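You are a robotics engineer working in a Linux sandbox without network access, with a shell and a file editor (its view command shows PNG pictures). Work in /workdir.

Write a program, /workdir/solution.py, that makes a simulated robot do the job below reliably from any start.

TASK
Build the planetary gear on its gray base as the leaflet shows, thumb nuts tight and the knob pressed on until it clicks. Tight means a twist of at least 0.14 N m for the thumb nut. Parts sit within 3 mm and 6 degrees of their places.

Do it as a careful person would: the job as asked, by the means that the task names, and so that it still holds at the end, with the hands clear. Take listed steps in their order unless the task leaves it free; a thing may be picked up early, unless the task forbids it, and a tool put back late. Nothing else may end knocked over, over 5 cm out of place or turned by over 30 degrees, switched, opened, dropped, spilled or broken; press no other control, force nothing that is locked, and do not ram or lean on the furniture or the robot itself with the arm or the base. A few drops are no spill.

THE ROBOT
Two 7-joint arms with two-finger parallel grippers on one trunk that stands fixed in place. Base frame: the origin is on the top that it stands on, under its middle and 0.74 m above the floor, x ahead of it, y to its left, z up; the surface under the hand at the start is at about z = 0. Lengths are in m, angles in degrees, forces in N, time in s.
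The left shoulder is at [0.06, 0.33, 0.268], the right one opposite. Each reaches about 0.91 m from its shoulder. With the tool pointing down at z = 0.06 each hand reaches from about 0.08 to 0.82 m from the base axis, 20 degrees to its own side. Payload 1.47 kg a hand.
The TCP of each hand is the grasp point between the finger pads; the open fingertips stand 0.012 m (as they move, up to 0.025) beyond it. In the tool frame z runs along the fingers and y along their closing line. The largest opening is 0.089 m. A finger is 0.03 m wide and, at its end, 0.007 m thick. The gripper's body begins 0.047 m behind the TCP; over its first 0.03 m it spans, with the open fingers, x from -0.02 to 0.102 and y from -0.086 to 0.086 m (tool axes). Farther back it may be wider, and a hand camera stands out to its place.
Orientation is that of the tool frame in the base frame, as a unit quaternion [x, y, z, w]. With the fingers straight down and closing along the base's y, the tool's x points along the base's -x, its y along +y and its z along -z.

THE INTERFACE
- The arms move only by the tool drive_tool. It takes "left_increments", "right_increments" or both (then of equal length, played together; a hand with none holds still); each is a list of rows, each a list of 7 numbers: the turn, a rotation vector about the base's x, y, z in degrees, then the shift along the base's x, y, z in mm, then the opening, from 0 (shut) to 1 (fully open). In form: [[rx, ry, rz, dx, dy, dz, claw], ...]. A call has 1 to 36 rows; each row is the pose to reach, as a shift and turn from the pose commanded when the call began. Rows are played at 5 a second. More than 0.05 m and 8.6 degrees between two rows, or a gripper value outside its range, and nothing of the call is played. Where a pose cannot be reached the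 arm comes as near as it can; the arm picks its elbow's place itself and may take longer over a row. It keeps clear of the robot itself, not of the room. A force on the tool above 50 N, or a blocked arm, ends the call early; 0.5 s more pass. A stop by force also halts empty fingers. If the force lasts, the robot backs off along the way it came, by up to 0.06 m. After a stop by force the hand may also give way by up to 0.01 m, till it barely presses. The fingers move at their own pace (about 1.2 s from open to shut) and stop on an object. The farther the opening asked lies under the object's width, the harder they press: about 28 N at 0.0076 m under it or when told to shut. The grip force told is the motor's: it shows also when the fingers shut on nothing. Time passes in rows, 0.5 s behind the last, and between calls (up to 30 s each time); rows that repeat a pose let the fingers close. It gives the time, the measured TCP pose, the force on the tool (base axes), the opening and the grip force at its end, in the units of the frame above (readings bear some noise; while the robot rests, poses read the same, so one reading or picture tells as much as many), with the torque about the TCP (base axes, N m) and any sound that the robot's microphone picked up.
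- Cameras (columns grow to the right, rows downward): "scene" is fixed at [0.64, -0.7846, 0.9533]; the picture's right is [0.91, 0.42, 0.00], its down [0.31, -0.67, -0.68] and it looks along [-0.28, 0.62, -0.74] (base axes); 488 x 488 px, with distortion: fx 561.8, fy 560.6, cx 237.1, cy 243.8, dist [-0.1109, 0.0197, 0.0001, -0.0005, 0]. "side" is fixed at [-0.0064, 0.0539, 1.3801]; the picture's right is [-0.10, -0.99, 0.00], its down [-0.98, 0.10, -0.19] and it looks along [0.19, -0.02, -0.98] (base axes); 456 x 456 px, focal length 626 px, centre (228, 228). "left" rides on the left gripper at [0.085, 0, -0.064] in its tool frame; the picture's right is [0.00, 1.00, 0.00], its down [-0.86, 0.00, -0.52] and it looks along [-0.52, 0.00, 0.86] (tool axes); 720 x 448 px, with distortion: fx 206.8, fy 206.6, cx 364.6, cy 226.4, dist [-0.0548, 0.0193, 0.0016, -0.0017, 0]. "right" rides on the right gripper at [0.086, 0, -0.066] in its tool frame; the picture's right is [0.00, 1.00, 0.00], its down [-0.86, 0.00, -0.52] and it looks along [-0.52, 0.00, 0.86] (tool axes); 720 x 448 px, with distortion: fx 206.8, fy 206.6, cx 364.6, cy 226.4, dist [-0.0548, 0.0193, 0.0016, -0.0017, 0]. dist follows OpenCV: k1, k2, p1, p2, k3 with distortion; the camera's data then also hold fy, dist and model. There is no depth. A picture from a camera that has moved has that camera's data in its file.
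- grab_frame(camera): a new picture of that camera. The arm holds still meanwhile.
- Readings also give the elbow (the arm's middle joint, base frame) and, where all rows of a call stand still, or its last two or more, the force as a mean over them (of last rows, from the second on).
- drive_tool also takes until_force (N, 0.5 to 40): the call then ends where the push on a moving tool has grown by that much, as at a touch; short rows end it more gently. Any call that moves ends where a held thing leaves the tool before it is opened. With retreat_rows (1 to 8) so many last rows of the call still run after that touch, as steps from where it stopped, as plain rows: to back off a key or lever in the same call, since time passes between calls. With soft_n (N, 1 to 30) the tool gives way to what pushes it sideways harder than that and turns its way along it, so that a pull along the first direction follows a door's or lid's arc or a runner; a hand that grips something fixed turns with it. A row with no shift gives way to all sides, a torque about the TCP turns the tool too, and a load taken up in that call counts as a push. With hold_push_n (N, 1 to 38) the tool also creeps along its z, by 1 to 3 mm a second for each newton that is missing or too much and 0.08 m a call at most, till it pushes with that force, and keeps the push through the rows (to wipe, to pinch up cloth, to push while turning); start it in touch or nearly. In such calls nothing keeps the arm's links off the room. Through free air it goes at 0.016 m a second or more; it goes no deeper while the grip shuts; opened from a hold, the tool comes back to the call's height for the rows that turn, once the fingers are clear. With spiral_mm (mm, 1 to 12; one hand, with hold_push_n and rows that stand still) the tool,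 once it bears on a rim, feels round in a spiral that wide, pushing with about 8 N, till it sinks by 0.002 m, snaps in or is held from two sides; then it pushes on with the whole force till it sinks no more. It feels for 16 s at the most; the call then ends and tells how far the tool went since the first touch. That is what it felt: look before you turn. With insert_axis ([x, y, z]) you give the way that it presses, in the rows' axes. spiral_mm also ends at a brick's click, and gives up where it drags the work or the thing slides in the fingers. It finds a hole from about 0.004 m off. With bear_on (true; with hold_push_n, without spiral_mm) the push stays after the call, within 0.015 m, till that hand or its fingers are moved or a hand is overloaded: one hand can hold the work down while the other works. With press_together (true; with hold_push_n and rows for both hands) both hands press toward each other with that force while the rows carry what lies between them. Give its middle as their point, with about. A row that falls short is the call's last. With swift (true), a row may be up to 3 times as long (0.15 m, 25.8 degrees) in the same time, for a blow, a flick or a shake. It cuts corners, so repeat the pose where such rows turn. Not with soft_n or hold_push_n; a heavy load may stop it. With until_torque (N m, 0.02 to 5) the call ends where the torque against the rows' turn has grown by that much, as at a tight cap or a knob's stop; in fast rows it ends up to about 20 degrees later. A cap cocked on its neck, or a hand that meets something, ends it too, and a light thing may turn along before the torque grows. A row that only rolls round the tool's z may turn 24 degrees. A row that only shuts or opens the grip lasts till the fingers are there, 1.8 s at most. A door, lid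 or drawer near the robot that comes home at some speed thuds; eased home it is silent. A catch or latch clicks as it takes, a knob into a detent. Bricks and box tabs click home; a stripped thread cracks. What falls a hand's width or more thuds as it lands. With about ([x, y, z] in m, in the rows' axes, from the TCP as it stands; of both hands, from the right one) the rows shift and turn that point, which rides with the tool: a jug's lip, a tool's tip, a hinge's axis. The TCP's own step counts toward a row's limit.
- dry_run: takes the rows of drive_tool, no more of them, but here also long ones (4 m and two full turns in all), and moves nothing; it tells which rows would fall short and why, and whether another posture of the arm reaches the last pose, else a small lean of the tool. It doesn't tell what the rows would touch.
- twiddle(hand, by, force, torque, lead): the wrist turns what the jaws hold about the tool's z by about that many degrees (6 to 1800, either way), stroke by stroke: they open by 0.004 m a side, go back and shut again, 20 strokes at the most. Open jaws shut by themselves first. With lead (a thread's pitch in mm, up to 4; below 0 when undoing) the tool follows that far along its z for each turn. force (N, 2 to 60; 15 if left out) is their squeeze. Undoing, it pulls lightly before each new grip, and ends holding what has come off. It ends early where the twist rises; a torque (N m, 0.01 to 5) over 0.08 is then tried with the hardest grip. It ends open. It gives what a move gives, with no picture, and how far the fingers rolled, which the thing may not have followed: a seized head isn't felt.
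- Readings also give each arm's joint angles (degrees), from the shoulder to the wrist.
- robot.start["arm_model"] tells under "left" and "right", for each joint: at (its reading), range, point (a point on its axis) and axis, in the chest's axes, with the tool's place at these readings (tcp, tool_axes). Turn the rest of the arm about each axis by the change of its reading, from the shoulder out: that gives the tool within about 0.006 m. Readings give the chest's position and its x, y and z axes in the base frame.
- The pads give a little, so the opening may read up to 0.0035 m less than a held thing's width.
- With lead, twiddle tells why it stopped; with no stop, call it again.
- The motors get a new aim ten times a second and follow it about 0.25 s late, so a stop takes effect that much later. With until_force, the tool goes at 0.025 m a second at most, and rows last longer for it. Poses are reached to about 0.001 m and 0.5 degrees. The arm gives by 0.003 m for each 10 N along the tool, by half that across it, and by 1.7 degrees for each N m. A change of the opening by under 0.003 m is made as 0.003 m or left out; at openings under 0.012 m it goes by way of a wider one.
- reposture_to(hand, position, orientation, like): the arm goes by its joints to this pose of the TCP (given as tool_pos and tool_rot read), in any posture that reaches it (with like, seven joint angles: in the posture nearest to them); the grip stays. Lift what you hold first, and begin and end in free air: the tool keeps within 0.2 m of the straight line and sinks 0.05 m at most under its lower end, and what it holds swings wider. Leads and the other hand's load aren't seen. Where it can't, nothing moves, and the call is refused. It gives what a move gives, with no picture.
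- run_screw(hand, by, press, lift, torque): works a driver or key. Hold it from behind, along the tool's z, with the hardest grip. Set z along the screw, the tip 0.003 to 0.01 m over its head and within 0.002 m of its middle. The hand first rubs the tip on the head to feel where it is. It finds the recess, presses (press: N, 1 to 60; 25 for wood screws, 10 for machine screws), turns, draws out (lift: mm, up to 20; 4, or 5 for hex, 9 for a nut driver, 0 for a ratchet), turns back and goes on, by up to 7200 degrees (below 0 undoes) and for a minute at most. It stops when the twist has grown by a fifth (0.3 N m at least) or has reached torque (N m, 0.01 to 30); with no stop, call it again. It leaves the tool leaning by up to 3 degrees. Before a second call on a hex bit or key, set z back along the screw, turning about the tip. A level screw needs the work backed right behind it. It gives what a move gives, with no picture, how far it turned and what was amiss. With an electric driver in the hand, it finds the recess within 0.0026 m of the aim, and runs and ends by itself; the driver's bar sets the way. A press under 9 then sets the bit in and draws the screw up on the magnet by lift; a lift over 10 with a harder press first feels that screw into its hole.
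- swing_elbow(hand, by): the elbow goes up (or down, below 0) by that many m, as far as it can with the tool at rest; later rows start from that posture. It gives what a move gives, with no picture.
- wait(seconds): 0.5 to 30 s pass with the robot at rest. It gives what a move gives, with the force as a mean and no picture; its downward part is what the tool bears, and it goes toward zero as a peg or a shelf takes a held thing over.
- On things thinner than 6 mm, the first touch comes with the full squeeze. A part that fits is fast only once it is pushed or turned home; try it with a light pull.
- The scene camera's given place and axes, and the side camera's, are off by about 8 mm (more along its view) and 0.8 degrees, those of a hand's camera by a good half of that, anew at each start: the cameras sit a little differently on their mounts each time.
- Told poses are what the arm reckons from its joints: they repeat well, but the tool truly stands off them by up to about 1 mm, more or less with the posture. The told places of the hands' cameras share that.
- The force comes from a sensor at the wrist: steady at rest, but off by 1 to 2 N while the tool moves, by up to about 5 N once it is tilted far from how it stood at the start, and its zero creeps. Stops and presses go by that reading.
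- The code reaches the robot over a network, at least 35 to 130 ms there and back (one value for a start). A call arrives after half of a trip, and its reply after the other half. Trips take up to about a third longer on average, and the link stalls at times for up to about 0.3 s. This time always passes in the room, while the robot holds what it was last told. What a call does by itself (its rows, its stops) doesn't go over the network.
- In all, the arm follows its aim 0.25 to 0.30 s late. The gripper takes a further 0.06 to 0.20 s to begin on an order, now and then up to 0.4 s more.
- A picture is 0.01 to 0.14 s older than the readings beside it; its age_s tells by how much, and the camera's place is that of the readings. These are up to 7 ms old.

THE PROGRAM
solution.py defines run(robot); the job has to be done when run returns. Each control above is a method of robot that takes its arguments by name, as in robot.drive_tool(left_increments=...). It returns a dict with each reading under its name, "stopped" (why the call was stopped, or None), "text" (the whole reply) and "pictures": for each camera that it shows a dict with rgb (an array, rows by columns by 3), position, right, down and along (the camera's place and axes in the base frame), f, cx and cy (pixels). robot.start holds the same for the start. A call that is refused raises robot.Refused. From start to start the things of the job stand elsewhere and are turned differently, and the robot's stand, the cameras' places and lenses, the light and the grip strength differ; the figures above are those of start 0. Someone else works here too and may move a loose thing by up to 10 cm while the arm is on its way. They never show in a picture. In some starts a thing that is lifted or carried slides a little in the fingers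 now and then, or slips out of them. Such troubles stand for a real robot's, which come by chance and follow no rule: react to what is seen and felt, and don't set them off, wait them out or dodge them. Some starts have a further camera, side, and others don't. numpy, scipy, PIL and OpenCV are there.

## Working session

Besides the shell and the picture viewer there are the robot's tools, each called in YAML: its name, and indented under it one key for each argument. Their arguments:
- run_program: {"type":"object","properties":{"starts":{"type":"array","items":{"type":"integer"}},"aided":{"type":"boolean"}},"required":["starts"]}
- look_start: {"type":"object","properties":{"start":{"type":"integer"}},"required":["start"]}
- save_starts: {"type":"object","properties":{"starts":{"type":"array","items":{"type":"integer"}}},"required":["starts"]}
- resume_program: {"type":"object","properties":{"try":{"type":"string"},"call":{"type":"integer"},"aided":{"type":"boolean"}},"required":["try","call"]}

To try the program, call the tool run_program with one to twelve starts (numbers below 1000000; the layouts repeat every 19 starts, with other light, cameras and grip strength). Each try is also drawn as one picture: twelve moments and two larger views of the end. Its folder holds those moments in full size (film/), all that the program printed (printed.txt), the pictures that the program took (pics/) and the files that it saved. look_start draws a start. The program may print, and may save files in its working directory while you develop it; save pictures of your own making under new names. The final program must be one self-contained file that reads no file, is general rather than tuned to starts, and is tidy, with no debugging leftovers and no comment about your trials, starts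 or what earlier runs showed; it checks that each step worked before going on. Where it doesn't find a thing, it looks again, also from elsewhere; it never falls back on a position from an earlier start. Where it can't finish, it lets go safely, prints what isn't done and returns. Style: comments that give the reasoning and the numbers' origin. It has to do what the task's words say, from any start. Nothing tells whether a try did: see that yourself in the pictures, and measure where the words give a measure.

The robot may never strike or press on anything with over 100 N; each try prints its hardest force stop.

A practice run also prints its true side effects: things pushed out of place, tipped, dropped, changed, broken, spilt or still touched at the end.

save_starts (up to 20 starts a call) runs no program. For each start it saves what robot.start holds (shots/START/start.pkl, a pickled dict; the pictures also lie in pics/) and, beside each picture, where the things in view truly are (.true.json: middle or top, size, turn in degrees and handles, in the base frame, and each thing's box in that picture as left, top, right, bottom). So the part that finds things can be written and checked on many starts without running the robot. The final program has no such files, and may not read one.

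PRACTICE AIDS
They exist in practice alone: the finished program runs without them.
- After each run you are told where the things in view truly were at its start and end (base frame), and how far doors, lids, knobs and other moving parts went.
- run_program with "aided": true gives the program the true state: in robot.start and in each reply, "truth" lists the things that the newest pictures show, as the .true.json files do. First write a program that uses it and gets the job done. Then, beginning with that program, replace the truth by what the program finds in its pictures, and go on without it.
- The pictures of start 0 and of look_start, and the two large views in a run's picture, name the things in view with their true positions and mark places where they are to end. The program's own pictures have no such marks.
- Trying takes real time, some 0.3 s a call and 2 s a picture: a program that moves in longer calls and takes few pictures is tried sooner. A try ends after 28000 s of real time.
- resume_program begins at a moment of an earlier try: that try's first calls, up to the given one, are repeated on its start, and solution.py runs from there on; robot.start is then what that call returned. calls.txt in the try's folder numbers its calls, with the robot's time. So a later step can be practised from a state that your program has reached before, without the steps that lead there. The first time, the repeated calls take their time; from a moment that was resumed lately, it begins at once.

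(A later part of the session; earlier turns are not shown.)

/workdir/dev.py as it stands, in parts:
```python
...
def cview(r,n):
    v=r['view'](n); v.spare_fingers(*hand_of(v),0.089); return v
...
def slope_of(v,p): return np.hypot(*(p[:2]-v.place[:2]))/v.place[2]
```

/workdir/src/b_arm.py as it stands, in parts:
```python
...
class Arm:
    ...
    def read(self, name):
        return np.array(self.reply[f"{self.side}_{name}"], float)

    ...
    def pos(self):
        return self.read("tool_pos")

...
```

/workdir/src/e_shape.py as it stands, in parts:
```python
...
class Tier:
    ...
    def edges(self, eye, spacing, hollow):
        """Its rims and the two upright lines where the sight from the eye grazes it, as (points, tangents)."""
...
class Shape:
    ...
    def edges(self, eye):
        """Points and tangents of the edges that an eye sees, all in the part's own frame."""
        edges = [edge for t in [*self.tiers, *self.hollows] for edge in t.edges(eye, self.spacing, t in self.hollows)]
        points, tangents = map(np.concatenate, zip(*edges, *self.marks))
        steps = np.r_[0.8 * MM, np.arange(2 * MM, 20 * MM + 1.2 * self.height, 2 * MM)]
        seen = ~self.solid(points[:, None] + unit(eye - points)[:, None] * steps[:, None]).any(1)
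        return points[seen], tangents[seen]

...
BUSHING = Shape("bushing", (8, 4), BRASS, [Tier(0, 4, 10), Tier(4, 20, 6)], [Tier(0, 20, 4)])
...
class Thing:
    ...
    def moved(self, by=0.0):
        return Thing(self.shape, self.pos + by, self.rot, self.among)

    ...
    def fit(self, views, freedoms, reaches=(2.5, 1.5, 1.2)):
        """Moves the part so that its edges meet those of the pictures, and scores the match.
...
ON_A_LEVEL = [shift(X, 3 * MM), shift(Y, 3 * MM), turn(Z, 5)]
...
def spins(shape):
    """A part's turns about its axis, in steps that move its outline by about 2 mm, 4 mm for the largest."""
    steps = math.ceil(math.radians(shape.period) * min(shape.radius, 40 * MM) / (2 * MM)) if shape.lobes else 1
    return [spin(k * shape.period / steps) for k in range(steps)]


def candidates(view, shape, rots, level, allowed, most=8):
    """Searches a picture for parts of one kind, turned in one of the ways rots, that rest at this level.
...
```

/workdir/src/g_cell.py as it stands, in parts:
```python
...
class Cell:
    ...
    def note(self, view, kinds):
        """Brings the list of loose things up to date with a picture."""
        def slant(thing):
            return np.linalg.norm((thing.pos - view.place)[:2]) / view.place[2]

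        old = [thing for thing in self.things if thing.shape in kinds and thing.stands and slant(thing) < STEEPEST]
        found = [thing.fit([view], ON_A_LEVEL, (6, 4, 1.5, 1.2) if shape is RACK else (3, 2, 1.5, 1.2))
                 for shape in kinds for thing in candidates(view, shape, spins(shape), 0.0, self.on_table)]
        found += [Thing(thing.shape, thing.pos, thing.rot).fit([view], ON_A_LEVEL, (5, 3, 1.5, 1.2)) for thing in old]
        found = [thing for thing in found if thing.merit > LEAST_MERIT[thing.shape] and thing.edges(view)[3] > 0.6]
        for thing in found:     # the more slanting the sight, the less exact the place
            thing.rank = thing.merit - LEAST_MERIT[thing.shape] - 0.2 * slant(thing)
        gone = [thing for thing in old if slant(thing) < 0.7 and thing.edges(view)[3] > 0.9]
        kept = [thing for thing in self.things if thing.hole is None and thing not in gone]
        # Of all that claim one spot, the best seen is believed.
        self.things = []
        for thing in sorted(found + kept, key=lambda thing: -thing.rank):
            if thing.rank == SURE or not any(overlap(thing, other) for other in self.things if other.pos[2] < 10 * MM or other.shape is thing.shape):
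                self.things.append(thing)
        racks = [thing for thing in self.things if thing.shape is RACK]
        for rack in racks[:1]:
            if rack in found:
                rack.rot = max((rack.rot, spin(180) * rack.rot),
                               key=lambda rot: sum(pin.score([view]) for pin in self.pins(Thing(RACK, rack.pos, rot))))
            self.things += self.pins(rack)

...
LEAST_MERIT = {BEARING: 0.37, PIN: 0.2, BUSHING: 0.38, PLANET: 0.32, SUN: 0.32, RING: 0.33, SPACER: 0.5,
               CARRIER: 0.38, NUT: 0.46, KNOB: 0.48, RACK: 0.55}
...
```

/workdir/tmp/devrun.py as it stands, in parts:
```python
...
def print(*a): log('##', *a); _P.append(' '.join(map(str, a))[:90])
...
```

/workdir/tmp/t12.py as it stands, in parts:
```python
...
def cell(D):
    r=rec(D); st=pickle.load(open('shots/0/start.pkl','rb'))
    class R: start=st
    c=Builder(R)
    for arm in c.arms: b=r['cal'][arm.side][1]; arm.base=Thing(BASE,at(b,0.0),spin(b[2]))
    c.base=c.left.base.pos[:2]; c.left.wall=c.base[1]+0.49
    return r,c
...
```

```bash
cd /workdir && cat src/i_build.py; cat mk.sh py.sh tmp/devrun.py dev.py tmp/t21.py tmp/t11.py
```

```text
# ---------------------------------------------------------------------------------------------
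# Building
# ---------------------------------------------------------------------------------------------

LEAFLET = [(shape, xy) for shape, places in (
    (BEARING, MIDDLE), (PIN, PIN_HOLES), (BUSHING, PIN_HOLES), (PLANET, PIN_HOLES), (SUN, MIDDLE), (RING, MIDDLE),
    (SPACER, STUDS), (CARRIER, MIDDLE), (NUT, STUDS), (KNOB, MIDDLE)) for xy in places]


class Builder(Porter):
    """Builds the parts in, one after the other."""

    def phase(self, shape):
        """The turn on the base at which a part's teeth or holes fit, or None for a round part."""
        planets = [thing.yaw for thing in self.seated if thing.shape is PLANET]
        mean = np.angle(np.exp(15j * np.radians(planets)).sum(), deg=True) / 15
        return {PLANET: mean, SUN: -mean * 15 / 12, RING: mean * 15 / 42, CARRIER: 0.0}.get(shape)

    def seat(self, arm, shape, xy):
        """A part in its place, where this arm reckons that to be."""
        thing = Thing(shape, at(xy, HANDLING[shape].seat), spin(self.phase(shape) or 0)).out_of(arm.base.pos, arm.base.rot)
        thing.among = self.built(arm)
        return thing

    def set_in(self, arm, seat):
        """Lowers the held part onto its place, feeling for it where it catches. Gives whether it went in."""
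        def is_in():
            return arm.load.pos[2] < how.release + 1.2 * MM

        shape, how, place = seat.shape, HANDLING[seat.shape], seat.pos
        keyed = self.phase(shape) is not None
        rot = self.bring(arm, at(place, how.release), [seat.rot * spin(a) for a in np.arange(0, 359, shape.period if keyed else 15)])
        if rot is None:
            return False
        self.lower(arm, at(place, how.entry + 30 * MM), rot, step=0.02)
        self.inspect(arm)
        self.lower(arm, at(place, how.entry + 3 * MM), rot, step=0.005, until_force=4)
        x, y = (unit(at(arm.rot.apply(axis), 0.0)) for axis in (X, Y))
        # The spiral finds a single hole. The ring and the carrier have to be right in their turn
        # as well, so they are lifted and tried a little to each side instead.
        if shape in (RING, CARRIER):
            offsets = [(0, 0, 0), (0, 0, 0), (1, 0, 0), (-1, 0, 0), (0, 0, 1), (0, 0, -1), (0, 1, 0), (0, -1, 0),
                       (2, 0, 0), (-2, 0, 0), (0, 0, 2), (0, 0, -2)]
        else:
            offsets = [(0, 0, 0), (0, 0, 1), (0, 0, -1)]
        beyond = 6 * MM if shape is NUT else MM if how.release == how.seat else 0
        for k, (along, across, twist) in enumerate(offsets):
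            aside = place + (along * x + across * y) * (0.6 if shape is CARRIER else 1.1) * MM
            turned = spin(keyed * twist * math.degrees(0.6 * MM / shape.radius)) * rot
            if k:
                z = arm.load.pos[2]
                arm.rise(arm.aim[2] + 3 * MM, step=0.003)
                self.lower(arm, at(aside, z + 2 * MM), turned)
            self.lower(arm, at(aside, how.release - beyond), turned, step=0.002, until_force=4 if shape is NUT else 8)
            if not is_in():
                self.inspect(arm)
            if not is_in() and shape not in (RING, CARRIER):
                arm.feel(2 + k)
                self.inspect(arm)
            if is_in():
                return True
        arm.rise(arm.aim[2] + how.entry - arm.load.pos[2] + 5 * MM, step=0.005)
        arm.rise(CARRY_Z)
        return False

    def tighten(self, arm, place):
        """Runs a nut down its stud and proves its twist."""
        arm.held, rolled = None, 0.0
        for _ in range(6):
            reply = self.robot.twiddle(hand=arm.side, by=1800, lead=1, torque=0.28, force=15)
            arm.finish(reply, guarded=True)
            arm.aim, arm.aim_rot, arm.aim_gap = arm.pos, arm.rot, arm.gap
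            rolled += reply["fingers rolled"]
            z = max(56.3 - rolled / 360, 50) * MM + HANDLING[NUT].tip + TIP
            arm.drive(at(place, z), tool(arm.yaw))
            arm.drive(gap=0.0)
            if abs(arm.gap - HANDLING[NUT].width) > 2.5 * MM:
                raise Lost("it came off its stud", place)
            if reply["stopped"] or rolled > 2000:
                arm.drive(rot=spin(-3) * arm.aim_rot)
                if arm.read("ft_torque")[2] > 0.17:
                    return
        raise Stuck("a thumb nut doesn't get tight")

    def press(self, arm):
        for force in (22, 30, 38):
            arm.drive(arm.aim - Z * 10 * MM, step=0.002, until_force=force)
            if "snap" in str(arm.reply.get("heard")):
                return
        raise Stuck("the knob doesn't click")

    def on_the_way(self, seat):
        """A part in its place, and at each height above it where it may have caught."""
        how = HANDLING[seat.shape]
        return [seat.moved(Z * z) for z in np.arange(0, how.entry - how.seat + 3 * MM, 3 * MM)]

    def check(self, arm, seat):
        """Looks whether the part just let go sits in its place. Gives it, or None."""
        view = arm.view()
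        freedoms = [shift(Z, 2 * MM), turn(Z, 3), shift(X, 0.1 * MM), shift(Y, 0.1 * MM)]
        fits = [thing.fit([view], freedoms) for thing in self.on_the_way(seat)]
        best = max(fits, key=lambda thing: thing.merit + 0.05 * self.sits(thing, seat))
        self.seen = fits[0], best
        return best if self.sits(best, seat) and best.merit > 0.6 * LEAST_MERIT[seat.shape] else None

    @staticmethod
    def sits(thing, seat):
        return np.linalg.norm(thing.middle - seat.middle) < 2.5 * MM and thing.axis[2] > math.cos(math.radians(5))

    def recover(self, shape, xy, places):
        """Seeks a missing part near each of the places in turn. Gives it if it sits in its seat, else enters it as loose."""
        for place in places:
            arm, views = self.look_round(place)
            if len(views) < 2:
                continue
            seat = self.seat(arm, shape, xy)
            near = np.linalg.norm(place - seat.pos[:2]) < 0.14
            thing = self.search(shape, place, arm, views, self.on_the_way(seat) if near else ())
            self.seen = thing, thing
            if thing and thing.merit > 0.8 * LEAST_MERIT[shape]:
                if self.sits(thing, seat):
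                    return thing.within(arm.base.pos, arm.base.rot)
                if thing.axis[2] > 0.98 and thing.pos[2] < 3 * MM:
                    thing.pos, thing.rot = at(thing.middle, 0.0), spin(thing.yaw)
                self.things.append(thing)
                return None
        return None

    def attempt(self, shape, xy):
        """One attempt at a step. Gives the part, in the base's frame, if it is then built in."""
        if not self.known(shape):
            self.survey(0.03 * (self.tries % 3 - 1))
        if not self.known(shape):
            return self.recover(shape, xy, [self.base, *np.array(self.spots())])
        arm = self.take(self.known(shape))
        seat = self.seat(arm, shape, xy)
        # The long parts leave a leaning hand room above the gear; the others need an upright one.
        handy = shape in (PIN, SUN) or arm.held.axis[2] < -0.99
        if not (handy and self.set_in(arm, seat)):
            thing = self.set_down(arm)
            if thing.axis[2] < 0.99:
                return self.recover(shape, xy, [thing.middle[:2]])
            self.things.append(Thing(shape, at(thing.pos, 0.0), spin(thing.yaw)))
            return None
        seat.rot = spin(arm.load.yaw)
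        if shape is NUT:
            self.tighten(arm, seat.pos)
        if shape is KNOB:
            self.press(arm)
        self.let_go(arm)
        thing = self.check(arm, seat)
        if thing:
            return thing.within(arm.base.pos, arm.base.rot)
        raise Lost("it doesn't seem to sit in its place", seat.pos)

    def clear_hands(self):
        for arm in self.arms:
            if arm.held:
                arm.rise(CARRY_Z, step=0.01)
                self.things.append(self.set_down(arm))
            elif not arm.parked:
                arm.rise(TRAVEL_Z)
                arm.drive(gap=FULL_GAP)

    def build_in(self, shape, xy):
        trouble = None
        for self.tries in range(10):
            try:
                if trouble:
                    self.clear_hands()
                if isinstance(trouble, Lost):
                    thing = self.recover(shape, xy, [trouble.place])
                else:
                    thing = self.attempt(shape, xy)
                trouble = None
                if thing:
                    self.seated.append(Thing(shape, at(xy, HANDLING[shape].seat), spin(thing.yaw)))
                    return
            except Setback as why:
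                print(f"The {shape.name}: {why}.")
                trouble = why
        raise Stuck(f"the {shape.name} could not be built in")

    def prepare(self):
        guess = self.find_base()
        for arm in self.arms:
            if not self.calibrate(arm, guess):
                raise Stuck(f"the {arm.side} camera could not be calibrated")
            self.base, guess = self.left.base.pos[:2], (*arm.base.pos[:2], arm.base.yaw)
        self.survey()


def run(robot):
    builder = Builder(robot)
    try:
        builder.prepare()
        for shape, xy in LEAFLET:
            builder.build_in(shape, xy)
        print("The planetary gear is built.")
    except (Stuck, Setback) as why:
        print(f"Stopped: {why}. Not done:", ", ".join(shape.name for shape, _ in LEAFLET[len(builder.seated):]))
    builder.clear_hands()
    for arm in builder.arms:
        builder.park(arm)
# usage: mk.sh extra.py  -> solution.py = program + dev tail + extra
cd /workdir; cat src/*.py devtail.py "$@" > solution.py; python3 -m py_compile solution.py
cd /workdir; OMP_NUM_THREADS=1 PYTHONPATH=$PYTHONPATH:/workdir python3 "$@"
import builtins, traceback, pickle, time
def print(*a): log('##', *a); _P.append(' '.join(map(str, a))[:90])
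_P = []
_TN = {'bearing':'ball bearing','pin':'planet pin','bushing':'flanged bushing','planet gear':'planet gear','spacer':'tall spacer','sun gear':'sun gear','ring gear':'ring gear','carrier':'carrier plate','thumb nut':'thumb nut','knob':'hand knob'}
def _true(robot, thing):
    T = [t for t in (robot.truth or []) if t['name'] == _TN[thing.shape.name]]
    if not T: return ''
    t = min(T, key=lambda t: np.linalg.norm(t['centre'] - thing.middle))
    return 'TRUE %s yaw %.0f tilt %.0f' % (_f(np.array(t['centre']) - thing.middle), wrap(t['yaw'] - thing.yaw, thing.shape.period) if thing.shape.lobes else 0, t['tilt'])
def _wrap(name, after):
    f = getattr(Builder, name)
    def g(self, *a):
        pre = a[0].load if name == 'inspect' else None; t0 = time.process_time()
        r = f(self, *a); self.dt = time.process_time() - t0; after(self, r, pre, *a); return r
    setattr(Builder, name, g)
_wrap('inspect', lambda s, r, pre, arm: log('#H', pre.shape.name[:4], 'pic', s.robot.pics, *['%s m%.2f' % (_f(t.pos - pre.pos), t.merit) for t in s.seen], 'took', _f(arm.load.pos - pre.pos), _true(s.robot, pre)))
_wrap('check', lambda s, r, pre, arm, seat: log('#C', seat.shape.name[:4], 'pic', s.robot.pics, *['%s m%.2f' % (_f(t.pos - seat.pos), t.merit) for t in s.seen], 'ok' if r else 'NOT', _true(s.robot, seat)))
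def _srch(s, r, pre, shape, xy, arm, views, *g):
    log('#S', shape.name[:4], 'pic', s.robot.pics, 'at', _f(xy, 1000, 0), '%d views %.0fs' % (len(views), s.dt), r and '%s tilt %.0f m%.2f %s' % (_f(r.middle), math.degrees(math.acos(np.clip(r.axis[2], -1, 1))), r.merit, _true(s.robot, r)))
    pickle.dump(dict(shape=shape.name, xy=xy, n=len(views), pic=s.robot.pics, mount=arm.mount, side=arm.side, truth=s.robot.truth, base=(arm.base.pos, arm.base.yaw), gap=arm.gap,
        things=[(t.shape.name, t.pos, t.rot.as_quat()) for t in s.things], seated=[(t.shape.name, t.pos, t.rot.as_quat()) for t in s.seated]), open('search%03d.pkl' % s.robot.pics, 'wb'))
_wrap('search', _srch)
_take = Builder.take
def _tk(self, thing):
    log('#F', thing.shape.name, ' '.join('%s%s%.0f' % (t.shape.name[:3], _f(t.pos[:2], 1000, 0), t.merit * 100) for t in [thing] + [t for t in self.things if t is not thing and (t.shape is thing.shape or not self.seated)]))
    return _take(self, thing)
Builder.take = _tk
_run = run
def run(robot):
    robot = Proxy(robot)
    try: _run(robot)
    except Exception: log(traceback.format_exc()); _P.append(traceback.format_exc()[-150:])
    builtins.print('\n'.join(_P[-6:]))
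"""offline helpers: load the program's modules and saved pictures"""
import glob, json, re, sys, time, pickle, os
import numpy as np, cv2
from mont import mont, up
def build(extra=''):
    return ''.join(open(f).read() for f in sorted(glob.glob('/workdir/src/*.py')))+extra
exec(compile(build(),'built','exec'),globals())
def pic(png):
    c=json.load(open(png[:-4]+'.json')); c['rgb']=cv2.imread(png)[:,:,::-1].copy(); return c
def bgr(v): return np.ascontiguousarray(v.rgb[:,:,::-1]).astype(np.uint8)
def dots(im,uv,s=1,col=(0,255,0),o=(0,0),r=1):
    for p in np.asarray(uv).reshape(-1,2):
        if np.isfinite(p).all() and abs(p).max()<1e4: cv2.circle(im,(int(round(((p[0]-o[0]+.5)*s-.5)*8)),int(round(((p[1]-o[1]+.5)*s-.5)*8))),int(r*8),col,-1,cv2.LINE_AA,3)
    return im
def crop(v,uv0,half,s):
    o=np.round(uv0).astype(int)-half
    im=cv2.copyMakeBorder(bgr(v),300,300,300,300,0)[o[1]+300:o[1]+300+2*half,o[0]+300:o[0]+300+2*half]
    return up(im,s),o
def label(im,t,y=12,col=(0,255,255)): cv2.putText(im,t,(2,y),0,0.42,col,1,cv2.LINE_AA); return im
def run_pics(D):
    """the program's pictures, in the order taken"""
    fs=[f for f in glob.glob(D+'/pics/*.png') if not os.path.basename(f).startswith('000_')]
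    return sorted(fs,key=lambda f:int(os.path.basename(f).split('_')[0]))
def rec(D):
    r=json.load(open(D+'/rec.json')); fs=run_pics(D)
    def view(n):
        f=fs[n-1]; side='left' if 'left' in f else 'right'
        v=View(pic(f),np.array(r['cal'][side][0])); v.side=side; v.file=f; return v
    r['view']=view; return r
def hand_of(v,side=None):
    """tool pose from the told camera place (offline only)"""
    place,axes=v.told
    y=axes[0]; a=axes[2]; d=axes[1]
    s,c=0.515,0.857
    z=c*a-s*d; x=np.cross(y,z); R=Rotation.from_matrix(np.array([x,y,z]).T)
    return place-R.apply([0.0865,0,-0.066]),R
def show(v,t,half=None,s=5,col=(0,255,0),txt=''):
    uv0=v.project(t.pos+t.rot.apply([0,0,t.shape.height/2])); d=np.linalg.norm(t.pos-v.place)
    half=half or int(1.25*207/d*max(t.shape.radius,t.shape.height*0.5)+6)
    im,o=crop(v,np.clip(uv0,0,[720,448]),half,s); dots(im,t.edges(v)[1],s,col,o,0.9); return label(im,txt)
KIND={'ball bearing':BEARING,'planet pin':PIN,'flanged bushing':BUSHING,'planet gear':PLANET,'tall spacer':SPACER,'sun gear':SUN,'ring gear':RING,'carrier plate':CARRIER}
def cview(r,n):
    v=r['view'](n); v.spare_fingers(*hand_of(v),0.089); return v
def bestfit(v,sh,p,free=None):
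    yaws=np.arange(0,sh.period,4 if sh.period<60 else 6)[:: 1 if sh.period<360 else 999] if sh.period>10 else np.arange(0,8.5,1.5)
    return max((Thing(sh,p,spin(y)).fit([v],free or ON_A_LEVEL,(3,2,1.5,1.2)) for y in yaws),key=lambda t:t.merit)
RUNS=sorted(glob.glob('/workdir/runs/02[23]_*'))
def slope_of(v,p): return np.hypot(*(p[:2]-v.place[:2]))/v.place[2]
from t12 import *
r,c=cell('/workdir/runs/023_start24' if os.path.exists('/workdir/runs/023_start24') else '/workdir/runs/022_start24')
B=[x['centre'] for x in r['truth'] if x['name']=='flanged bushing']; print(B)
for n in r['survey']+[x[0] for x in r['close']][::2]:
    v=cview(r,n); c.note(v,KINDS)
    for t in c.things:
        if t.shape is NUT and min(np.hypot(*(t.pos-b)[:2]) for b in B)<0.01:
            b=Thing(BUSHING,t.pos,t.rot).fit([v],ON_A_LEVEL)
            print(n,t.pos.round(3),'nut %.2f rank %.2f slope %.2f bush %.2f'%(t.merit,t.rank,slope_of(v,t.pos),b.merit),[ (x.pos.round(3),round(x.merit,2)) for x in candidates(v,BUSHING,spins(BUSHING),0.0,c.on_table) if np.linalg.norm(x.pos-t.pos)<0.02])
import os,sys; os.chdir('/workdir'); sys.path.insert(0,'.')
from dev import *
import collections
from multiprocessing import Pool
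def job(D):
    r=rec(D); st=pickle.load(open('shots/0/start.pkl','rb'))
    class R: start=st
    c=Builder(R); t0=time.time()
    for arm in c.arms: b=r['cal'][arm.side][1]; arm.base=Thing(BASE,at(b,0.0),spin(b[2]))
    c.base=c.left.base.pos[:2]; c.left.wall=c.base[1]+0.49
    for n in r['survey']+[x[0] for x in r['close']][::2]: c.note(cview(r,n),KINDS)
    o=D[-7:]+' %.0fs '%(time.time()-t0)
    for sh in KINDS+[PIN]:
        T=[t for t in c.things if t.shape is sh]; tr=[x['centre'] for x in r['truth'] if KIND[x['name']] is sh]
        o+=' '+sh.name[:4]+':'+','.join('%.0f'%(t.merit*100)+('!' if tr and min(np.hypot(*(t.pos-x)[:2]) for x in tr)>0.007 else '') for t in T)


    return o
cv2.setNumThreads(1)
with Pool(2) as p: print('\n'.join(p.map(job,RUNS)))
```

```bash
cd /workdir && cat devtail.py tmp/t12.py && cat > tmp/t22.py <<'E'
from t12 import *
r,c=cell('/workdir/runs/023_start24' if os.path.exists('/workdir/runs/023_start24') else '/workdir/runs/022_start24')
v=cview(r,22)
for x in candidates(v,BUSHING,spins(BUSHING),0.0,c.on_table):
    p=x.pos.copy(); m=x.merit
    out=[]
    for re_ in ((3,2,1.5,1.2),(1.5,1.2),(2,1.5,1.2)):
        t=x.moved().fit([v],ON_A_LEVEL,re_); out.append((np.round((t.pos-p)*1000,1),round(t.merit,2),round(t.edges(v)[3],2)))
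    print(p.round(4),round(m,2),out, slope_of(v,p))
E
sh py.sh tmp/t22.py; sh py.sh tmp/t21.py
```

```text
# ======== development only ========
_LOG = open('log.txt', 'w')
def log(*a): _LOG.write(' '.join(map(str, a)) + '\n'); _LOG.flush()
def _f(v, s=1000, n=1): return '[' + ' '.join('%.*f' % (n, x * s) for x in v) + ']'
class Proxy:
    def __init__(s, r): s.r = r; s.start = r.start; s.Refused = r.Refused; s.n = 0; s.last = r.start; s.pics = 0; s.truth = None
    def __getattr__(s, name):
        def call(**kw):
            try: r = getattr(s.r, name)(**kw)
            except s.Refused as e:
                log('   REFUSED', name, str(e)[:90], kw.get('hand'), _f(kw.get('position', []))); raise
            if name == 'dry_run':
                log('   dry', r['text'][:200].replace('\n', ' ')); return r
            s.n += 1
            if name == 'grab_frame':
                s.pics += 1; s.truth = r.get('truth'); log('%4d pic#%d %s' % (s.n, s.pics, kw['camera'])); return r
            s.last = r
            d = kw.get('hand') or ('left' if 'left_increments' in kw else 'right' if 'right_increments' in kw else 'left')
            ex = [(k, v) for k, v in r.items() if not (k.startswith(('left', 'right', 'chest', 'hardest', 'stops so', 'stopped')) or k in ('t', 'text', 'pictures', 'truth'))]
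            o = {k: v for k, v in kw.items() if k not in ('hand', 'left_increments', 'right_increments', 'position', 'orientation', 'like')}
            R = Rotation.from_quat(r[d + '_tool_rot'])
            log('%4d %s %s %.0f' % (s.n, name[:4], d[0], r['t']), _f(r[d + '_tool_pos']), 'y%.1f' % wrap(bearing_of(R.apply([0, 1, 0])) - 90), 'F' + _f(r[d + '_ft_force'], 1), 'T' + _f(r[d + '_ft_torque'], 1, 2), 'g%.1f' % (r[d + '_finger_gap'] * 1000), o or '', ('STOP ' + r['stopped'].split('): ')[-1][:50]) if r['stopped'] else '', ex or '')
            return r
        return call
import os,sys; os.chdir('/workdir'); sys.path.insert(0,'.')
from dev import *
import collections
from multiprocessing import Pool
def cell(D):
    r=rec(D); st=pickle.load(open('shots/0/start.pkl','rb'))
    class R: start=st
    c=Builder(R)
    for arm in c.arms: b=r['cal'][arm.side][1]; arm.base=Thing(BASE,at(b,0.0),spin(b[2]))
    c.base=c.left.base.pos[:2]; c.left.wall=c.base[1]+0.49
    return r,c
def job(D):
    r,c=cell(D); col=collections.defaultdict(list); o=''
    V=[cview(r,n) for n in r['survey']]
    for v in V: c.note(v,KINDS)
    for t in c.things:
        if t.shape in (NUT,BUSHING,KNOB,RACK):
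            tb=min(np.hypot(*(t.pos-x['centre'])[:2]) for x in r['truth'] if x['name']=='flanged bushing')<0.008
            for v in V:
                if slope_of(v,t.pos)<1 and t.edges(v)[3]>0.9: col[t.shape.name,bool(tb)].append(np.median(sample(v.tone,v.project(t.pos+t.shape.paint)),0)-v.table)
        if t.shape is RACK: continue
        p=c.plan(t)
        if not p or not p[2]:
            why=[]
            for arm in c.arms:
                W=[tool_for(h,t.pos,t.rot) for h in grips(t.shape,0)]
                why.append((round(arm.distance(t.pos),3),sum(arm.posture(*w) is not None for w in W),round(max(c.clearance(*w,0.035,t) for w in W)*1000)))
            o+='%s %s %s %s %s\n'%(D[-7:],t.shape.name,np.round(t.pos[:2],3),'NONE' if not p else p[0].side,why)
    return o,col
if __name__=='__main__':
  cv2.setNumThreads(1)
  with Pool(2) as p: res=p.map(job,RUNS)
  print(''.join(o for o,_ in res)); col=collections.defaultdict(list)
  for _,cc in res:
    for k in cc: col[k]+=cc[k]
  for k in col: print(k,len(col[k]),np.round(np.percentile(col[k],[0,5,50,95,100],axis=0).T,2).tolist())
[ 0.4208 -0.117   0.    ] 0.76 [(array([ 0.1, -0.8,  0. ]), 0.61, np.float64(1.0)), (array([ 0.1, -0.8,  0. ]), 0.61, np.float64(1.0)), (array([ 0.1, -0.8,  0. ]), 0.61, np.float64(1.0))] 0.37771394595099717
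[0.3203 0.0775 0.    ] 0.7 [(array([0.5, 1.3, 0. ]), 0.65, np.float64(1.0)), (array([0.5, 1.3, 0. ]), 0.65, np.float64(1.0)), (array([0.5, 1.3, 0. ]), 0.65, np.float64(1.0))] 0.47597420051046746
[0.2784 0.0203 0.    ] 0.6 [(array([-0.6, -0.2,  0. ]), 0.79, np.float64(0.56)), (array([-0.6, -0.2,  0. ]), 0.79, np.float64(0.56)), (array([-0.6, -0.2,  0. ]), 0.79, np.float64(0.56))] 0.37876985820992326
[0.4501 0.1453 0.    ] 0.49 [(array([ 1.2, -0.4,  0. ]), 0.38, np.float64(1.0)), (array([ 1.2, -0.4,  0. ]), 0.38, np.float64(1.0)), (array([ 1.2, -0.4,  0. ]), 0.38, np.float64(1.0))] 0.8004899627309154
[0.4584 0.1594 0.    ] 0.33 [(array([0.3, 0.9, 0. ]), 0.29, np.float64(1.0)), (array([0.1, 1. , 0. ]), 0.28, np.float64(1.0)), (array([0., 1., 0.]), 0.28, np.float64(1.0))] 0.8626851566834808
[[0.321, 0.078, 0.01], [0.421, -0.118, 0.01], [0.278, 0.019, 0.01]]
22 [0.279 0.019 0.   ] nut 0.57 rank 0.03 slope 0.37 bush 0.79 [(array([0.278, 0.02 , 0.   ]), np.float64(0.6))]
23 [0.279 0.019 0.   ] nut 0.57 rank 0.03 slope 1.08 bush 0.00 []
25 [0.279 0.019 0.   ] nut 0.57 rank 0.03 slope 1.43 bush 0.03 []
27 [0.279 0.019 0.   ] nut 0.57 rank 0.03 slope 1.29 bush 0.54 []
29 [0.279 0.019 0.   ] nut 0.57 rank 0.03 slope 2.61 bush 0.00 []
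```

```bash
cd /workdir && python3 - <<'E'
import re
p='src/g_cell.py'; s=open(p).read()
s=s.replace("""        found = [thing for thing in found if thing.merit > LEAST_MERIT[thing.shape] and thing.edges(view)[3] > 0.6]
        for thing in found:     # the more slanting the sight, the less exact the place
            thing.rank = thing.merit - LEAST_MERIT[thing.shape] - 0.2 * slant(thing)
""","""        found = [thing for thing in found if thing.merit > LEAST_MERIT[thing.shape] and thing.edges(view)[3] > 0.45]
        for thing in found:     # a slanting or partial sight is less sure
            thing.rank = thing.merit - LEAST_MERIT[thing.shape] - 0.2 * slant(thing) - 0.3 * (1 - thing.edges(view)[3])
""")
open(p,'w').write(s)
E
time sh py.sh tmp/t11.py
```

```text
_start2 14s  bear:46 bush:72,50,43 plan:59,60,45 sun :45 ring:55 spac:78,65,54 carr:70 thum:67,59,59 knob:61 rack:74 pin:0,0,0
_start4 13s  bear:80 bush:67,55,48 plan:62,54,42 sun :49 ring:61 spac:77,66,61 carr:60 thum:66,66,59 knob:61 rack:64 pin:0,0,0
_start6 11s  bear:72 bush:78,66,73 plan:59,58,56 sun :62 ring:66 spac:66,73,71 carr:66 thum:71,64,65 knob:70 rack:72 pin:0,0,0
_start9 12s  bear:53 bush:81,56,50 plan:58,58,53 sun :45 ring:58 spac:78,67,65 carr:62 thum:64,67,71 knob:69 rack:86 pin:0,0,0
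start20 13s  bear:75 bush:74,73,54 plan:63,61,49 sun :57 ring:58 spac:78,66,61 carr:67 thum:65,58,62 knob:78 rack:78 pin:0,0,0
start22 15s  bear:58 bush:67,53,54 plan:58,53,45 sun :54 ring:46 spac:79,58,61 carr:59 thum:70,69,65 knob:74 rack:87 pin:0,0,0
start24 15s  bear:76 bush:79,65,55 plan:60,53,53 sun :34 ring:49 spac:80,65,69 carr:59 thum:70,64,68 knob:63,50 rack:90 pin:0,0,0
start25 13s  bear:66 bush:79,68,72 plan:64,58,55 sun :60 ring:59 spac:85,70,77 carr:70 thum:69,61,66 knob:74 rack:77 pin:0,0,0
start26 13s  bear:55 bush:56,53,58 plan:57,50,53 sun :53 ring:61 spac:79,72,78 carr:64 thum:70,66,56 knob:73 rack:86 pin:0,0,0
start27 11s  bear:81 bush:73,72,53 plan:62,64,42 sun :50 ring:61 spac:78,65,73 carr:63 thum:70,68,57 knob:69 rack:86 pin:0,0,0
start30 13s  bear:46 bush:66,48,43 plan:52,53,51 sun :45 ring:57 spac:75,61,55 carr:63 thum:70,64,62 knob:65 rack:85 pin:0,0,0
start37 13s  bear:57 bush:67,68,55 plan:55,55,41 sun :51 ring:60 spac:78,73,66 carr:59 thum:69,69,65 knob:72 rack:88 pin:0,0,0
real	1m21.395s
user	2m29.396s
sys	0m6.344s
```

```bash
cd /workdir && sh mk.sh tmp/devrun.py && wc -l solution.py
```

```text
1479 solution.py
```

run_program:
  starts: [46]
  aided: true

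```text
start 46: the program ran to its end; ended at 1145 s after 500 calls; force stops 0; side effects: none; picture: runs/030_start46/film.png
truly, at the start (base frame, m): ball bearing middle [0.535, -0.263, 0.006], turned -120.0 degrees; planet pin middle [0.326, -0.082, 0.029], turned -79.0 degrees; flanged bushing middle [0.068, -0.119, 0.01], turned 24.0 degrees; planet gear middle [0.183, 0.183, 0.01], turned -71.0 degrees; tall spacer middle [0.141, -0.207, 0.013], turned -14.0 degrees; planet pin middle [0.334, -0.121, 0.029], turned -79.0 degrees; flanged bushing middle [0.507, -0.022, 0.01], turned -45.0 degrees; planet gear middle [0.398, -0.282, 0.01], turned 131.0 degrees; tall spacer middle [0.174, -0.274, 0.013], turned 23.0 degrees; planet pin middle [0.341, -0.16, 0.029], turned -79.0 degrees; flanged bushing middle [0.095, -0.04, 0.01], turned -11.0 degrees; planet gear middle [0.085, 0.074, 0.01], turned 121.0 degrees; tall spacer middle [0.456, 0.097, 0.013], turned -81.0 degrees; sun gear middle [0.233, -0.186, 0.032], turned -1.0 degrees; ring gear middle [0.266, 0.377, 0.009], turned -126.0 degrees; carrier plate middle [0.463, 0.388, 0.009], turned -154.0 degrees
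truly, at the end (base frame, m): ball bearing middle [0.314, 0.081, 0.017], turned -134.0 degrees; planet pin middle [0.298, 0.052, 0.029], turned -25.0 degrees; flanged bushing middle [0.348, 0.082, 0.028], turned 38.0 degrees; planet gear middle [0.298, 0.052, 0.032], turned -166.0 degrees; tall spacer middle [0.332, 0.115, 0.031], turned 51.0 degrees; planet pin middle [0.297, 0.11, 0.029], turned 9.0 degrees; flanged bushing middle [0.298, 0.052, 0.028], turned -22.0 degrees; planet gear middle [0.297, 0.11, 0.032], turned -167.0 degrees; tall spacer middle [0.276, 0.081, 0.031], turned 143.0 degrees; planet pin middle [0.348, 0.082, 0.029], turned -89.0 degrees; flanged bushing middle [0.297, 0.11, 0.028], turned -4.0 degrees; planet gear middle [0.347, 0.082, 0.032], turned 50.0 degrees; tall spacer middle [0.334, 0.049, 0.031], turned -99.0 degrees; sun gear middle [0.314, 0.081, 0.044], turned 32.0 degrees; ring gear middle [0.314, 0.082, 0.027], turned 147.0 degrees; carrier plate middle [0.316, 0.085, 0.052], turned 151.0 degrees
The sun gear: things no longer stand where they were seen.
Stopped: a thumb nut doesn't get tight. Not done: thumb nut, thumb nut, thumb nut, knob
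sh
    raise Setback(stop)
<run_path>.Setback: stopped in row 2 (left hand): the held thing left the tool; the commanded pose is now the measured one
```

```bash
cd /workdir && grep '^#' runs/030_start46/log.txt | cut -c1-220; tail -50 runs/030_start46/log.txt | cut -c1-250
```

```text
#F bearing bea[535 -262]52 bus[69 -120]71 pla[87 74]58 sun[235 -186]62 bus[97 -41]73 spa[143 -207]79 car[465 385]65 spa[457 97]72 rac[340 -146]80 spa[174 -273]73 rin[268 377]55 pla[398 -281]51 bus[509 -22]63 thu[413 193]
#H bear pic 31 [0.0 0.5 1.1] m0.56 [0.0 0.5 1.1] m0.56 took [0.0 0.0 0.0] TRUE [-1.5 -0.4 -0.1] yaw 0 tilt 0
#C bear pic 32 [-0.0 0.1 -1.3] m0.59 [-0.0 0.1 -1.3] m0.59 ok TRUE [-0.1 -0.4 0.0] yaw 0 tilt 0
#F pin pin[343 -161]0 pin[335 -121]0 pin[327 -82]0
#H pin pic 35 [0.1 0.0 -0.5] m0.27 [0.2 -0.0 0.4] m0.28 took [0.0 0.0 0.0] TRUE [0.1 -1.5 -0.2] yaw 0 tilt 0
#H pin pic 36 [-0.0 0.0 -0.8] m0.22 [-0.0 0.0 -0.9] m0.22 took [0.0 0.0 0.0] TRUE [-0.2 -0.6 0.3] yaw 0 tilt 1
#H pin pic 37 [0.1 0.0 0.6] m0.26 [0.1 0.0 0.8] m0.27 took [0.0 0.0 0.0] TRUE [0.4 -0.3 1.5] yaw 0 tilt 2
#C pin pic 38 [-0.0 -0.0 -0.5] m0.46 [-0.0 -0.0 -0.5] m0.46 ok TRUE [-0.7 -0.2 0.0] yaw 0 tilt 0
#F pin pin[334 -121]0 pin[327 -82]0
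#H pin pic 41 [0.1 -0.3 0.9] m0.33 [0.2 -0.3 1.1] m0.34 took [0.0 0.0 0.0] TRUE [-0.6 0.3 0.2] yaw 0 tilt 0
#H pin pic 42 [0.0 -0.1 1.0] m0.34 [0.0 -0.1 1.1] m0.34 took [0.0 0.0 0.0] TRUE [-0.9 -0.5 -0.3] yaw 0 tilt 0
#H pin pic 43 [-0.0 0.0 2.0] m0.18 [-0.0 -0.0 7.5] m0.25 took [0.0 0.0 0.0] TRUE [-1.1 -0.4 2.5] yaw 0 tilt 0
#C pin pic 44 [-0.0 0.0 -0.3] m0.44 [-0.0 0.0 -0.3] m0.44 ok TRUE [-1.0 -0.3 0.0] yaw 0 tilt 0
#F pin pin[327 -82]0
#H pin pic 47 [-0.0 0.0 1.1] m0.50 [-0.0 -0.0 1.1] m0.50 took [0.0 0.0 0.0] TRUE [-0.9 0.3 0.5] yaw 0 tilt 0
#C pin pic 48 [0.0 0.0 -0.2] m0.70 [0.0 0.0 -0.2] m0.70 ok TRUE [-1.1 0.2 0.0] yaw 0 tilt 0
#F bushing bus[69 -120]71 bus[97 -41]73 bus[509 -22]63
#H bush pic 51 [0.2 0.1 -0.1] m0.54 [0.2 0.1 -0.1] m0.54 took [0.0 0.0 0.0] TRUE [-0.2 -0.4 -0.3] yaw 0 tilt 0
#H bush pic 52 [0.1 0.2 -0.0] m0.49 [0.1 0.2 -0.1] m0.49 took [0.0 0.0 0.0] TRUE [-0.0 0.3 0.5] yaw 0 tilt 5
#H bush pic 53 [0.0 0.1 1.3] m0.30 [0.1 0.0 1.4] m0.29 took [0.0 0.0 0.0] TRUE [0.4 0.3 1.1] yaw 0 tilt 2
#C bush pic 54 [-0.1 -0.0 0.1] m0.56 [-0.1 -0.0 0.1] m0.56 ok TRUE [-0.7 -0.2 -0.0] yaw 0 tilt 0
#F bushing bus[97 -41]73 bus[509 -22]63
#F bushing bus[200 -60]0 bus[509 -22]63
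#H bush pic 59 [0.1 -0.2 0.6] m0.50 [0.2 -0.2 0.7] m0.49 took [0.0 0.0 0.0] TRUE [-0.2 -0.2 -0.3] yaw 0 tilt 1
#C bush pic 60 [0.1 -0.2 -0.0] m0.42 [0.1 -0.2 -0.0] m0.42 ok TRUE [-1.0 -0.3 0.0] yaw 0 tilt 0
#F bushing bus[509 -22]63
#H bush pic 63 [0.1 0.0 0.6] m0.60 [0.1 -0.0 0.7] m0.60 took [0.0 0.0 0.0] TRUE [0.2 0.1 -0.1] yaw 0 tilt 0
#C bush pic 64 [0.0 0.0 0.1] m0.56 [0.0 0.0 0.1] m0.56 ok TRUE [-0.1 0.2 -0.0] yaw 0 tilt 0
#F planet gear pla[87 74]58 pla[399 -281]53 pla[184 184]48
#F planet gear pla[480 -20]0 pla[399 -281]53 pla[184 184]48
#H plan pic 69 [0.1 -0.0 1.4] m0.26 [0.1 -0.0 1.6] m0.27 took [0.0 0.0 0.0] TRUE [-1.3 -1.1 0.6] yaw -0 tilt 0
#H plan pic 70 [-0.1 0.1 -0.3] m0.15 [0.2 -0.1 1.9] m0.22 took [0.0 0.0 0.0] TRUE [-1.3 -1.0 1.1] yaw -1 tilt 4
#H plan pic 71 [-0.1 0.1 -0.7] m0.14 [0.0 -0.0 2.1] m0.15 took [0.0 0.0 0.0] TRUE [-0.6 -0.2 2.5] yaw -12 tilt 0
#C plan pic 72 [0.1 -0.1 0.6] m0.20 [0.1 -0.1 0.6] m0.20 ok TRUE [-0.7 -0.2 0.0] yaw -12 tilt 0
#F planet gear pla[399 -281]53 pla[184 184]48
#H plan pic 75 [0.0 -0.2 0.6] m0.33 [0.0 -0.2 0.6] m0.33 took [0.0 0.0 0.0] TRUE [-1.8 0.7 -0.2] yaw -0 tilt 0
#C plan pic 76 [0.0 -0.1 -1.4] m0.52 [0.0 -0.1 -1.4] m0.52 ok TRUE [-1.0 -0.3 0.0] yaw -0 tilt 0
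#F planet gear pla[184 184]48
#H plan pic 79 [-0.0 -0.1 -0.1] m0.11 [-0.0 0.0 1.8] m0.20 took [0.0 0.0 0.0] TRUE [-1.6 0.8 -0.2] yaw 2 tilt 0
#H plan pic 80 [0.0 0.1 0.5] m0.13 [0.0 0.1 -2.0] m0.20 took [0.0 0.0 0.0] TRUE [-1.7 0.3 0.5] yaw 2 tilt 2
#H plan pic 81 [0.1 0.1 -0.5] m0.17 [0.1 0.2 3.7] m0.24 took [0.0 0.0 0.0] TRUE [-1.4 0.6 2.6] yaw 3 tilt 0
#C plan pic 82 [0.1 0.2 -0.5] m0.35 [0.1 0.2 -0.5] m0.35 ok TRUE [-0.2 0.8 0.0] yaw 3 tilt 0
#F sun gear sun[235 -185]57
## The sun gear: things no longer stand where they were seen.
#F sun gear sun[235 -186]60
#H sun  pic 98 [0.2 -0.3 0.5] m0.19 [-0.0 0.2 -29.1] m0.19 took [0.0 0.0 0.0] TRUE [-1.2 -1.4 -0.1] yaw -0 tilt 0
#H sun  pic 99 [0.2 -0.3 0.7] m0.31 [0.2 -0.3 0.5] m0.30 took [0.0 0.0 0.0] TRUE [-1.4 -0.8 0.4] yaw -0 tilt 0
#H sun  pic 100 [0.1 -0.1 1.2] m0.20 [0.0 -0.1 2.0] m0.22 took [0.0 0.0 0.0] TRUE [-2.1 -0.8 1.1] yaw 0 tilt 8
#H sun  pic 101 [0.1 -0.2 0.8] m0.18 [0.1 -0.2 2.2] m0.22 took [0.0 0.0 0.0] TRUE [-2.3 -1.8 1.7] yaw 0 tilt 5
#H sun  pic 102 [0.0 -0.1 0.5] m0.16 [0.0 -0.1 4.8] m0.22 took [0.0 0.0 0.0] TRUE [-3.3 -1.4 1.4] yaw 0 tilt 2
#C sun  pic 103 [0.1 -0.2 -1.2] m0.41 [0.1 -0.2 -1.2] m0.41 ok TRUE [-0.9 -0.1 0.0] yaw 0 tilt 0
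#F ring gear rin[268 377]58
#H ring pic 106 [0.2 0.7 -0.2] m0.64 [0.2 0.7 -0.2] m0.64 took [0.2 0.7 -0.2] TRUE [-0.4 0.9 -0.2] yaw -0 tilt 0
#C ring pic 107 [0.1 0.1 0.6] m0.65 [0.1 0.1 0.6] m0.65 ok TRUE [-0.9 -0.1 -0.0] yaw -0 tilt 0
#F spacer spa[143 -207]79 spa[174 -273]74 spa[457 97]69
#F spacer spa[201 -140]0 spa[174 -273]78 spa[457 97]69
#H spac pic 112 [0.0 -0.1 0.1] m0.30 [0.0 -0.0 -0.0] m0.30 took [0.0 0.0 0.0] TRUE [-0.7 -0.2 0.7] yaw 0 tilt 0
#H spac pic 113 [0.1 -0.2 0.6] m0.35 [0.0 -0.1 1.0] m0.33 took [0.0 0.0 0.0] TRUE [-0.6 -0.5 -0.2] yaw 0 tilt 0
#H spac pic 114 [0.1 -0.1 0.0] m0.36 [0.1 -0.1 -0.1] m0.37 took [0.0 0.0 0.0] TRUE [-0.8 -0.1 -0.2] yaw 0 tilt 1
#C spac pic 115 [0.1 -0.1 0.5] m0.37 [0.1 -0.1 2.3] m0.43 ok TRUE [-0.8 -0.1 -0.0] yaw 0 tilt 0
#F spacer spa[174 -273]78 spa[457 97]69
#F spacer spa[200 -139]0 spa[457 97]69
#H spac pic 120 [0.1 -0.2 0.0] m0.41 [0.0 -0.1 -0.1] m0.41 took [0.0 0.0 0.0] TRUE [-0.7 -0.6 0.3] yaw 0 tilt 0
#C spac pic 121 [0.0 -0.0 -0.2] m0.43 [0.0 -0.0 -0.2] m0.43 ok TRUE [-0.9 0.0 -0.0] yaw 0 tilt 0
#F spacer spa[457 97]69
#H spac pic 124 [-0.1 -0.0 -0.1] m0.60 [-0.1 -0.0 -0.2] m0.60 took [0.0 0.0 0.0] TRUE [0.1 0.1 -0.5] yaw 0 tilt 0
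#C spac pic 125 [0.0 0.1 0.7] m0.26 [0.0 0.0 2.1] m0.30 ok TRUE [-1.0 -0.2 0.0] yaw 0 tilt 0
#F carrier car[465 385]64
#H carr pic 128 [0.2 -0.3 0.8] m0.49 [0.1 -0.2 0.8] m0.49 took [0.0 0.0 0.0] TRUE [0.7 4.0 0.0] yaw 30 tilt 0
#C carr pic 129 [0.0 -0.0 1.4] m0.47 [0.0 -0.0 1.6] m0.47 ok TRUE [1.1 2.9 0.5] yaw 30 tilt 0
#F thumb nut thu[413 193]63 thu[417 253]59 thu[536 -132]59
#H thum pic 132 [0.3 0.4 -0.1] m0.55 [0.3 0.3 -0.1] m0.55 took [0.0 0.0 0.0] 
## Stopped: a thumb nut doesn't get tight. Not done: thumb nut, thumb nut, thumb nut, knob
 464 repo l 831 [334.7 112.5 160.4] y134.8 F[-0.4 -0.3 -0.5] T[0.03 -0.09 0.02] g20.4   
 465 driv l 832 [335.4 112.9 123.7] y134.9 F[-0.2 -0.5 -0.7] T[0.08 -0.04 0.02] g20.4   
 466 pic#132 left
#H thum pic 132 [0.3 0.4 -0.1] m0.55 [0.3 0.3 -0.1] m0.55 took [0.0 0.0 0.0] 
 467 driv l 834 [334.9 112.1 98.2] y134.9 F[-0.3 -0.3 -0.7] T[0.05 -0.06 0.01] g20.4 {'until_force': 4}  
 468 driv l 835 [334.9 112.1 94.4] y134.9 F[-0.5 -0.8 0.2] T[0.07 -0.07 0.01] g20.4 {'until_force': 4} STOP the force on the tool changed by as much as was as 
 469 twid l 898 [334.0 113.4 91.9] y-15.1 F[-0.3 0.0 0.1] T[0.00 -0.06 0.02] g31.6 {'by': 1800, 'lead': 1, 'torque': 0.28, 'force': 15}  [('fingers rolled', 1050.0), ('strokes', 7)]
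 470 driv l 900 [334.8 113.6 91.7] y-15.1 F[-0.3 -0.1 0.0] T[0.01 -0.07 0.02] g31.6   
 471 driv l 901 [334.7 112.9 92.9] y-15.2 F[-1.6 -2.7 -0.1] T[-0.01 -0.10 -0.01] g20.4   
 472 twid l 960 [334.2 113.3 90.2] y-15.1 F[-0.4 -0.2 -0.3] T[0.03 -0.08 0.01] g31.6 {'by': 1800, 'lead': 1, 'torque': 0.28, 'force': 15}  [('fingers rolled', 900.0), ('strokes', 6)]
 473 driv l 962 [335.0 113.8 90.0] y-15.1 F[-0.6 -0.3 -0.1] T[0.04 -0.10 0.01] g31.6   
 474 driv l 963 [334.9 113.0 90.2] y-15.2 F[-1.3 -2.6 -0.1] T[0.00 -0.08 -0.01] g20.4   
 475 twid l 999 [334.0 113.0 88.7] y92.4 F[-0.5 -0.1 -0.2] T[0.01 -0.09 0.00] g31.6 {'by': 1800, 'lead': 1, 'torque': 0.28, 'force': 15} STOP the twist at the wrist rose to the torque asked fo [('fingers rolled', 252.0), ('strokes', 4)]
 476 driv l 1000 [335.0 113.9 89.7] y92.4 F[-0.8 -0.3 -0.5] T[0.03 -0.13 0.00] g31.6   
 477 driv l 1001 [334.1 113.6 89.3] y92.3 F[-3.2 -0.5 0.2] T[0.04 -0.04 -0.06] g20.8   
 478 driv l 1002 [334.2 113.1 89.3] y89.5 F[-2.9 1.1 0.0] T[0.02 -0.07 0.15] g20.8   
 479 twid l 1030 [334.1 113.3 89.2] y106.3 F[-0.7 -0.3 0.0] T[0.04 -0.12 0.00] g31.6 {'by': 1800, 'lead': 1, 'torque': 0.28, 'force': 15} STOP the twist at the wrist rose to the torque asked fo [('fingers rolled', 138.0), ('strokes', 4)]
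 480 driv l 1032 [334.1 113.3 89.2] y106.3 F[-0.6 -0.7 -0.4] T[0.10 -0.11 0.00] g31.6   
 481 driv l 1033 [334.2 112.5 89.1] y106.1 F[-2.9 -1.7 0.3] T[0.00 -0.04 0.02] g20.8   
 482 driv l 1034 [334.2 112.5 89.1] y103.6 F[-2.8 -1.8 0.2] T[-0.01 0.05 0.12] g20.8   
 483 twid l 1062 [334.3 112.6 88.5] y133.3 F[-0.4 0.0 -0.3] T[-0.01 -0.08 0.01] g31.6 {'by': 1800, 'lead': 1, 'torque': 0.28, 'force': 15} STOP the twist at the wrist rose to the torque asked fo [('fingers rolled', 132.0), ('strokes', 4)]
 484 driv l 1063 [335.1 113.2 89.4] y133.3 F[-0.6 -0.1 -0.2] T[0.01 -0.11 0.01] g31.6   
 485 driv l 1065 [334.6 112.4 89.3] y133.2 F[-2.1 -2.2 0.1] T[0.00 -0.05 0.02] g20.8   
 486 driv l 1066 [334.7 112.3 89.3] y130.2 F[-1.5 -3.7 -0.1] T[-0.09 -0.12 0.05] g20.8   
 487 twid l 1141 [334.3 112.9 89.2] y123.1 F[-0.5 0.0 -0.1] T[-0.01 -0.10 0.01] g31.6 {'by': 1800, 'lead': 1, 'torque': 0.28, 'force': 15} STOP the twist at the wrist rose to the torque asked fo [('fingers rolled', 528.0), ('strokes', 10)]
 488 driv l 1142 [334.4 113.3 89.0] y123.1 F[0.3 0.0 -0.1] T[-0.01 0.03 0.01] g31.6   
 489 driv l 1143 [334.1 113.1 89.0] y123.1 F[-1.6 -1.3 -0.1] T[-0.04 0.05 0.00] g20.8   
 490 driv l 1144 [334.3 112.9 89.0] y120.5 F[-3.1 -2.6 -0.4] T[-0.05 -0.02 0.14] g20.8   
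## Stopped: a thumb nut doesn't get tight. Not done: thumb nut, thumb nut, thumb nut, knob
 491 driv l 1145 [335.0 113.2 139.7] y120.3 F[-0.5 -0.2 0.0] T[0.03 -0.09 0.00] g0.0  STOP the held thing left the tool; the commanded pose i 
Traceback (most recent call last):
  File "solution.py", line 1477, in run
    try: _run(robot)
         ~~~~^^^^^^^
  File "solution.py", line 1419, in run
    builder.clear_hands()
    ~~~~~~~~~~~~~~~~~~~^^
  File "solution.py", line 1379, in clear_hands
    arm.rise(TRAVEL_Z)
    ~~~~~~~~^^^^^^^^^^
  File "solution.py", line 215, in rise
    self.drive(at(self.aim, z), step=step, rest=0)
    ~~~~~~~~~~^^^^^^^^^^^^^^^^^^^^^^^^^^^^^^^^^^^^
  File "solution.py", line 202, in drive
    return self.finish(reply, guarded=bool(options))
           ~~~~~~~~~~~^^^^^^^^^^^^^^^^^^^^^^^^^^^^^^
  File "solution.py", line 188, in finish
    raise Setback(stop)
<run_path>.Setback: stopped in row 2 (left hand): the held thing left the tool; the commanded pose is now the measured one
```

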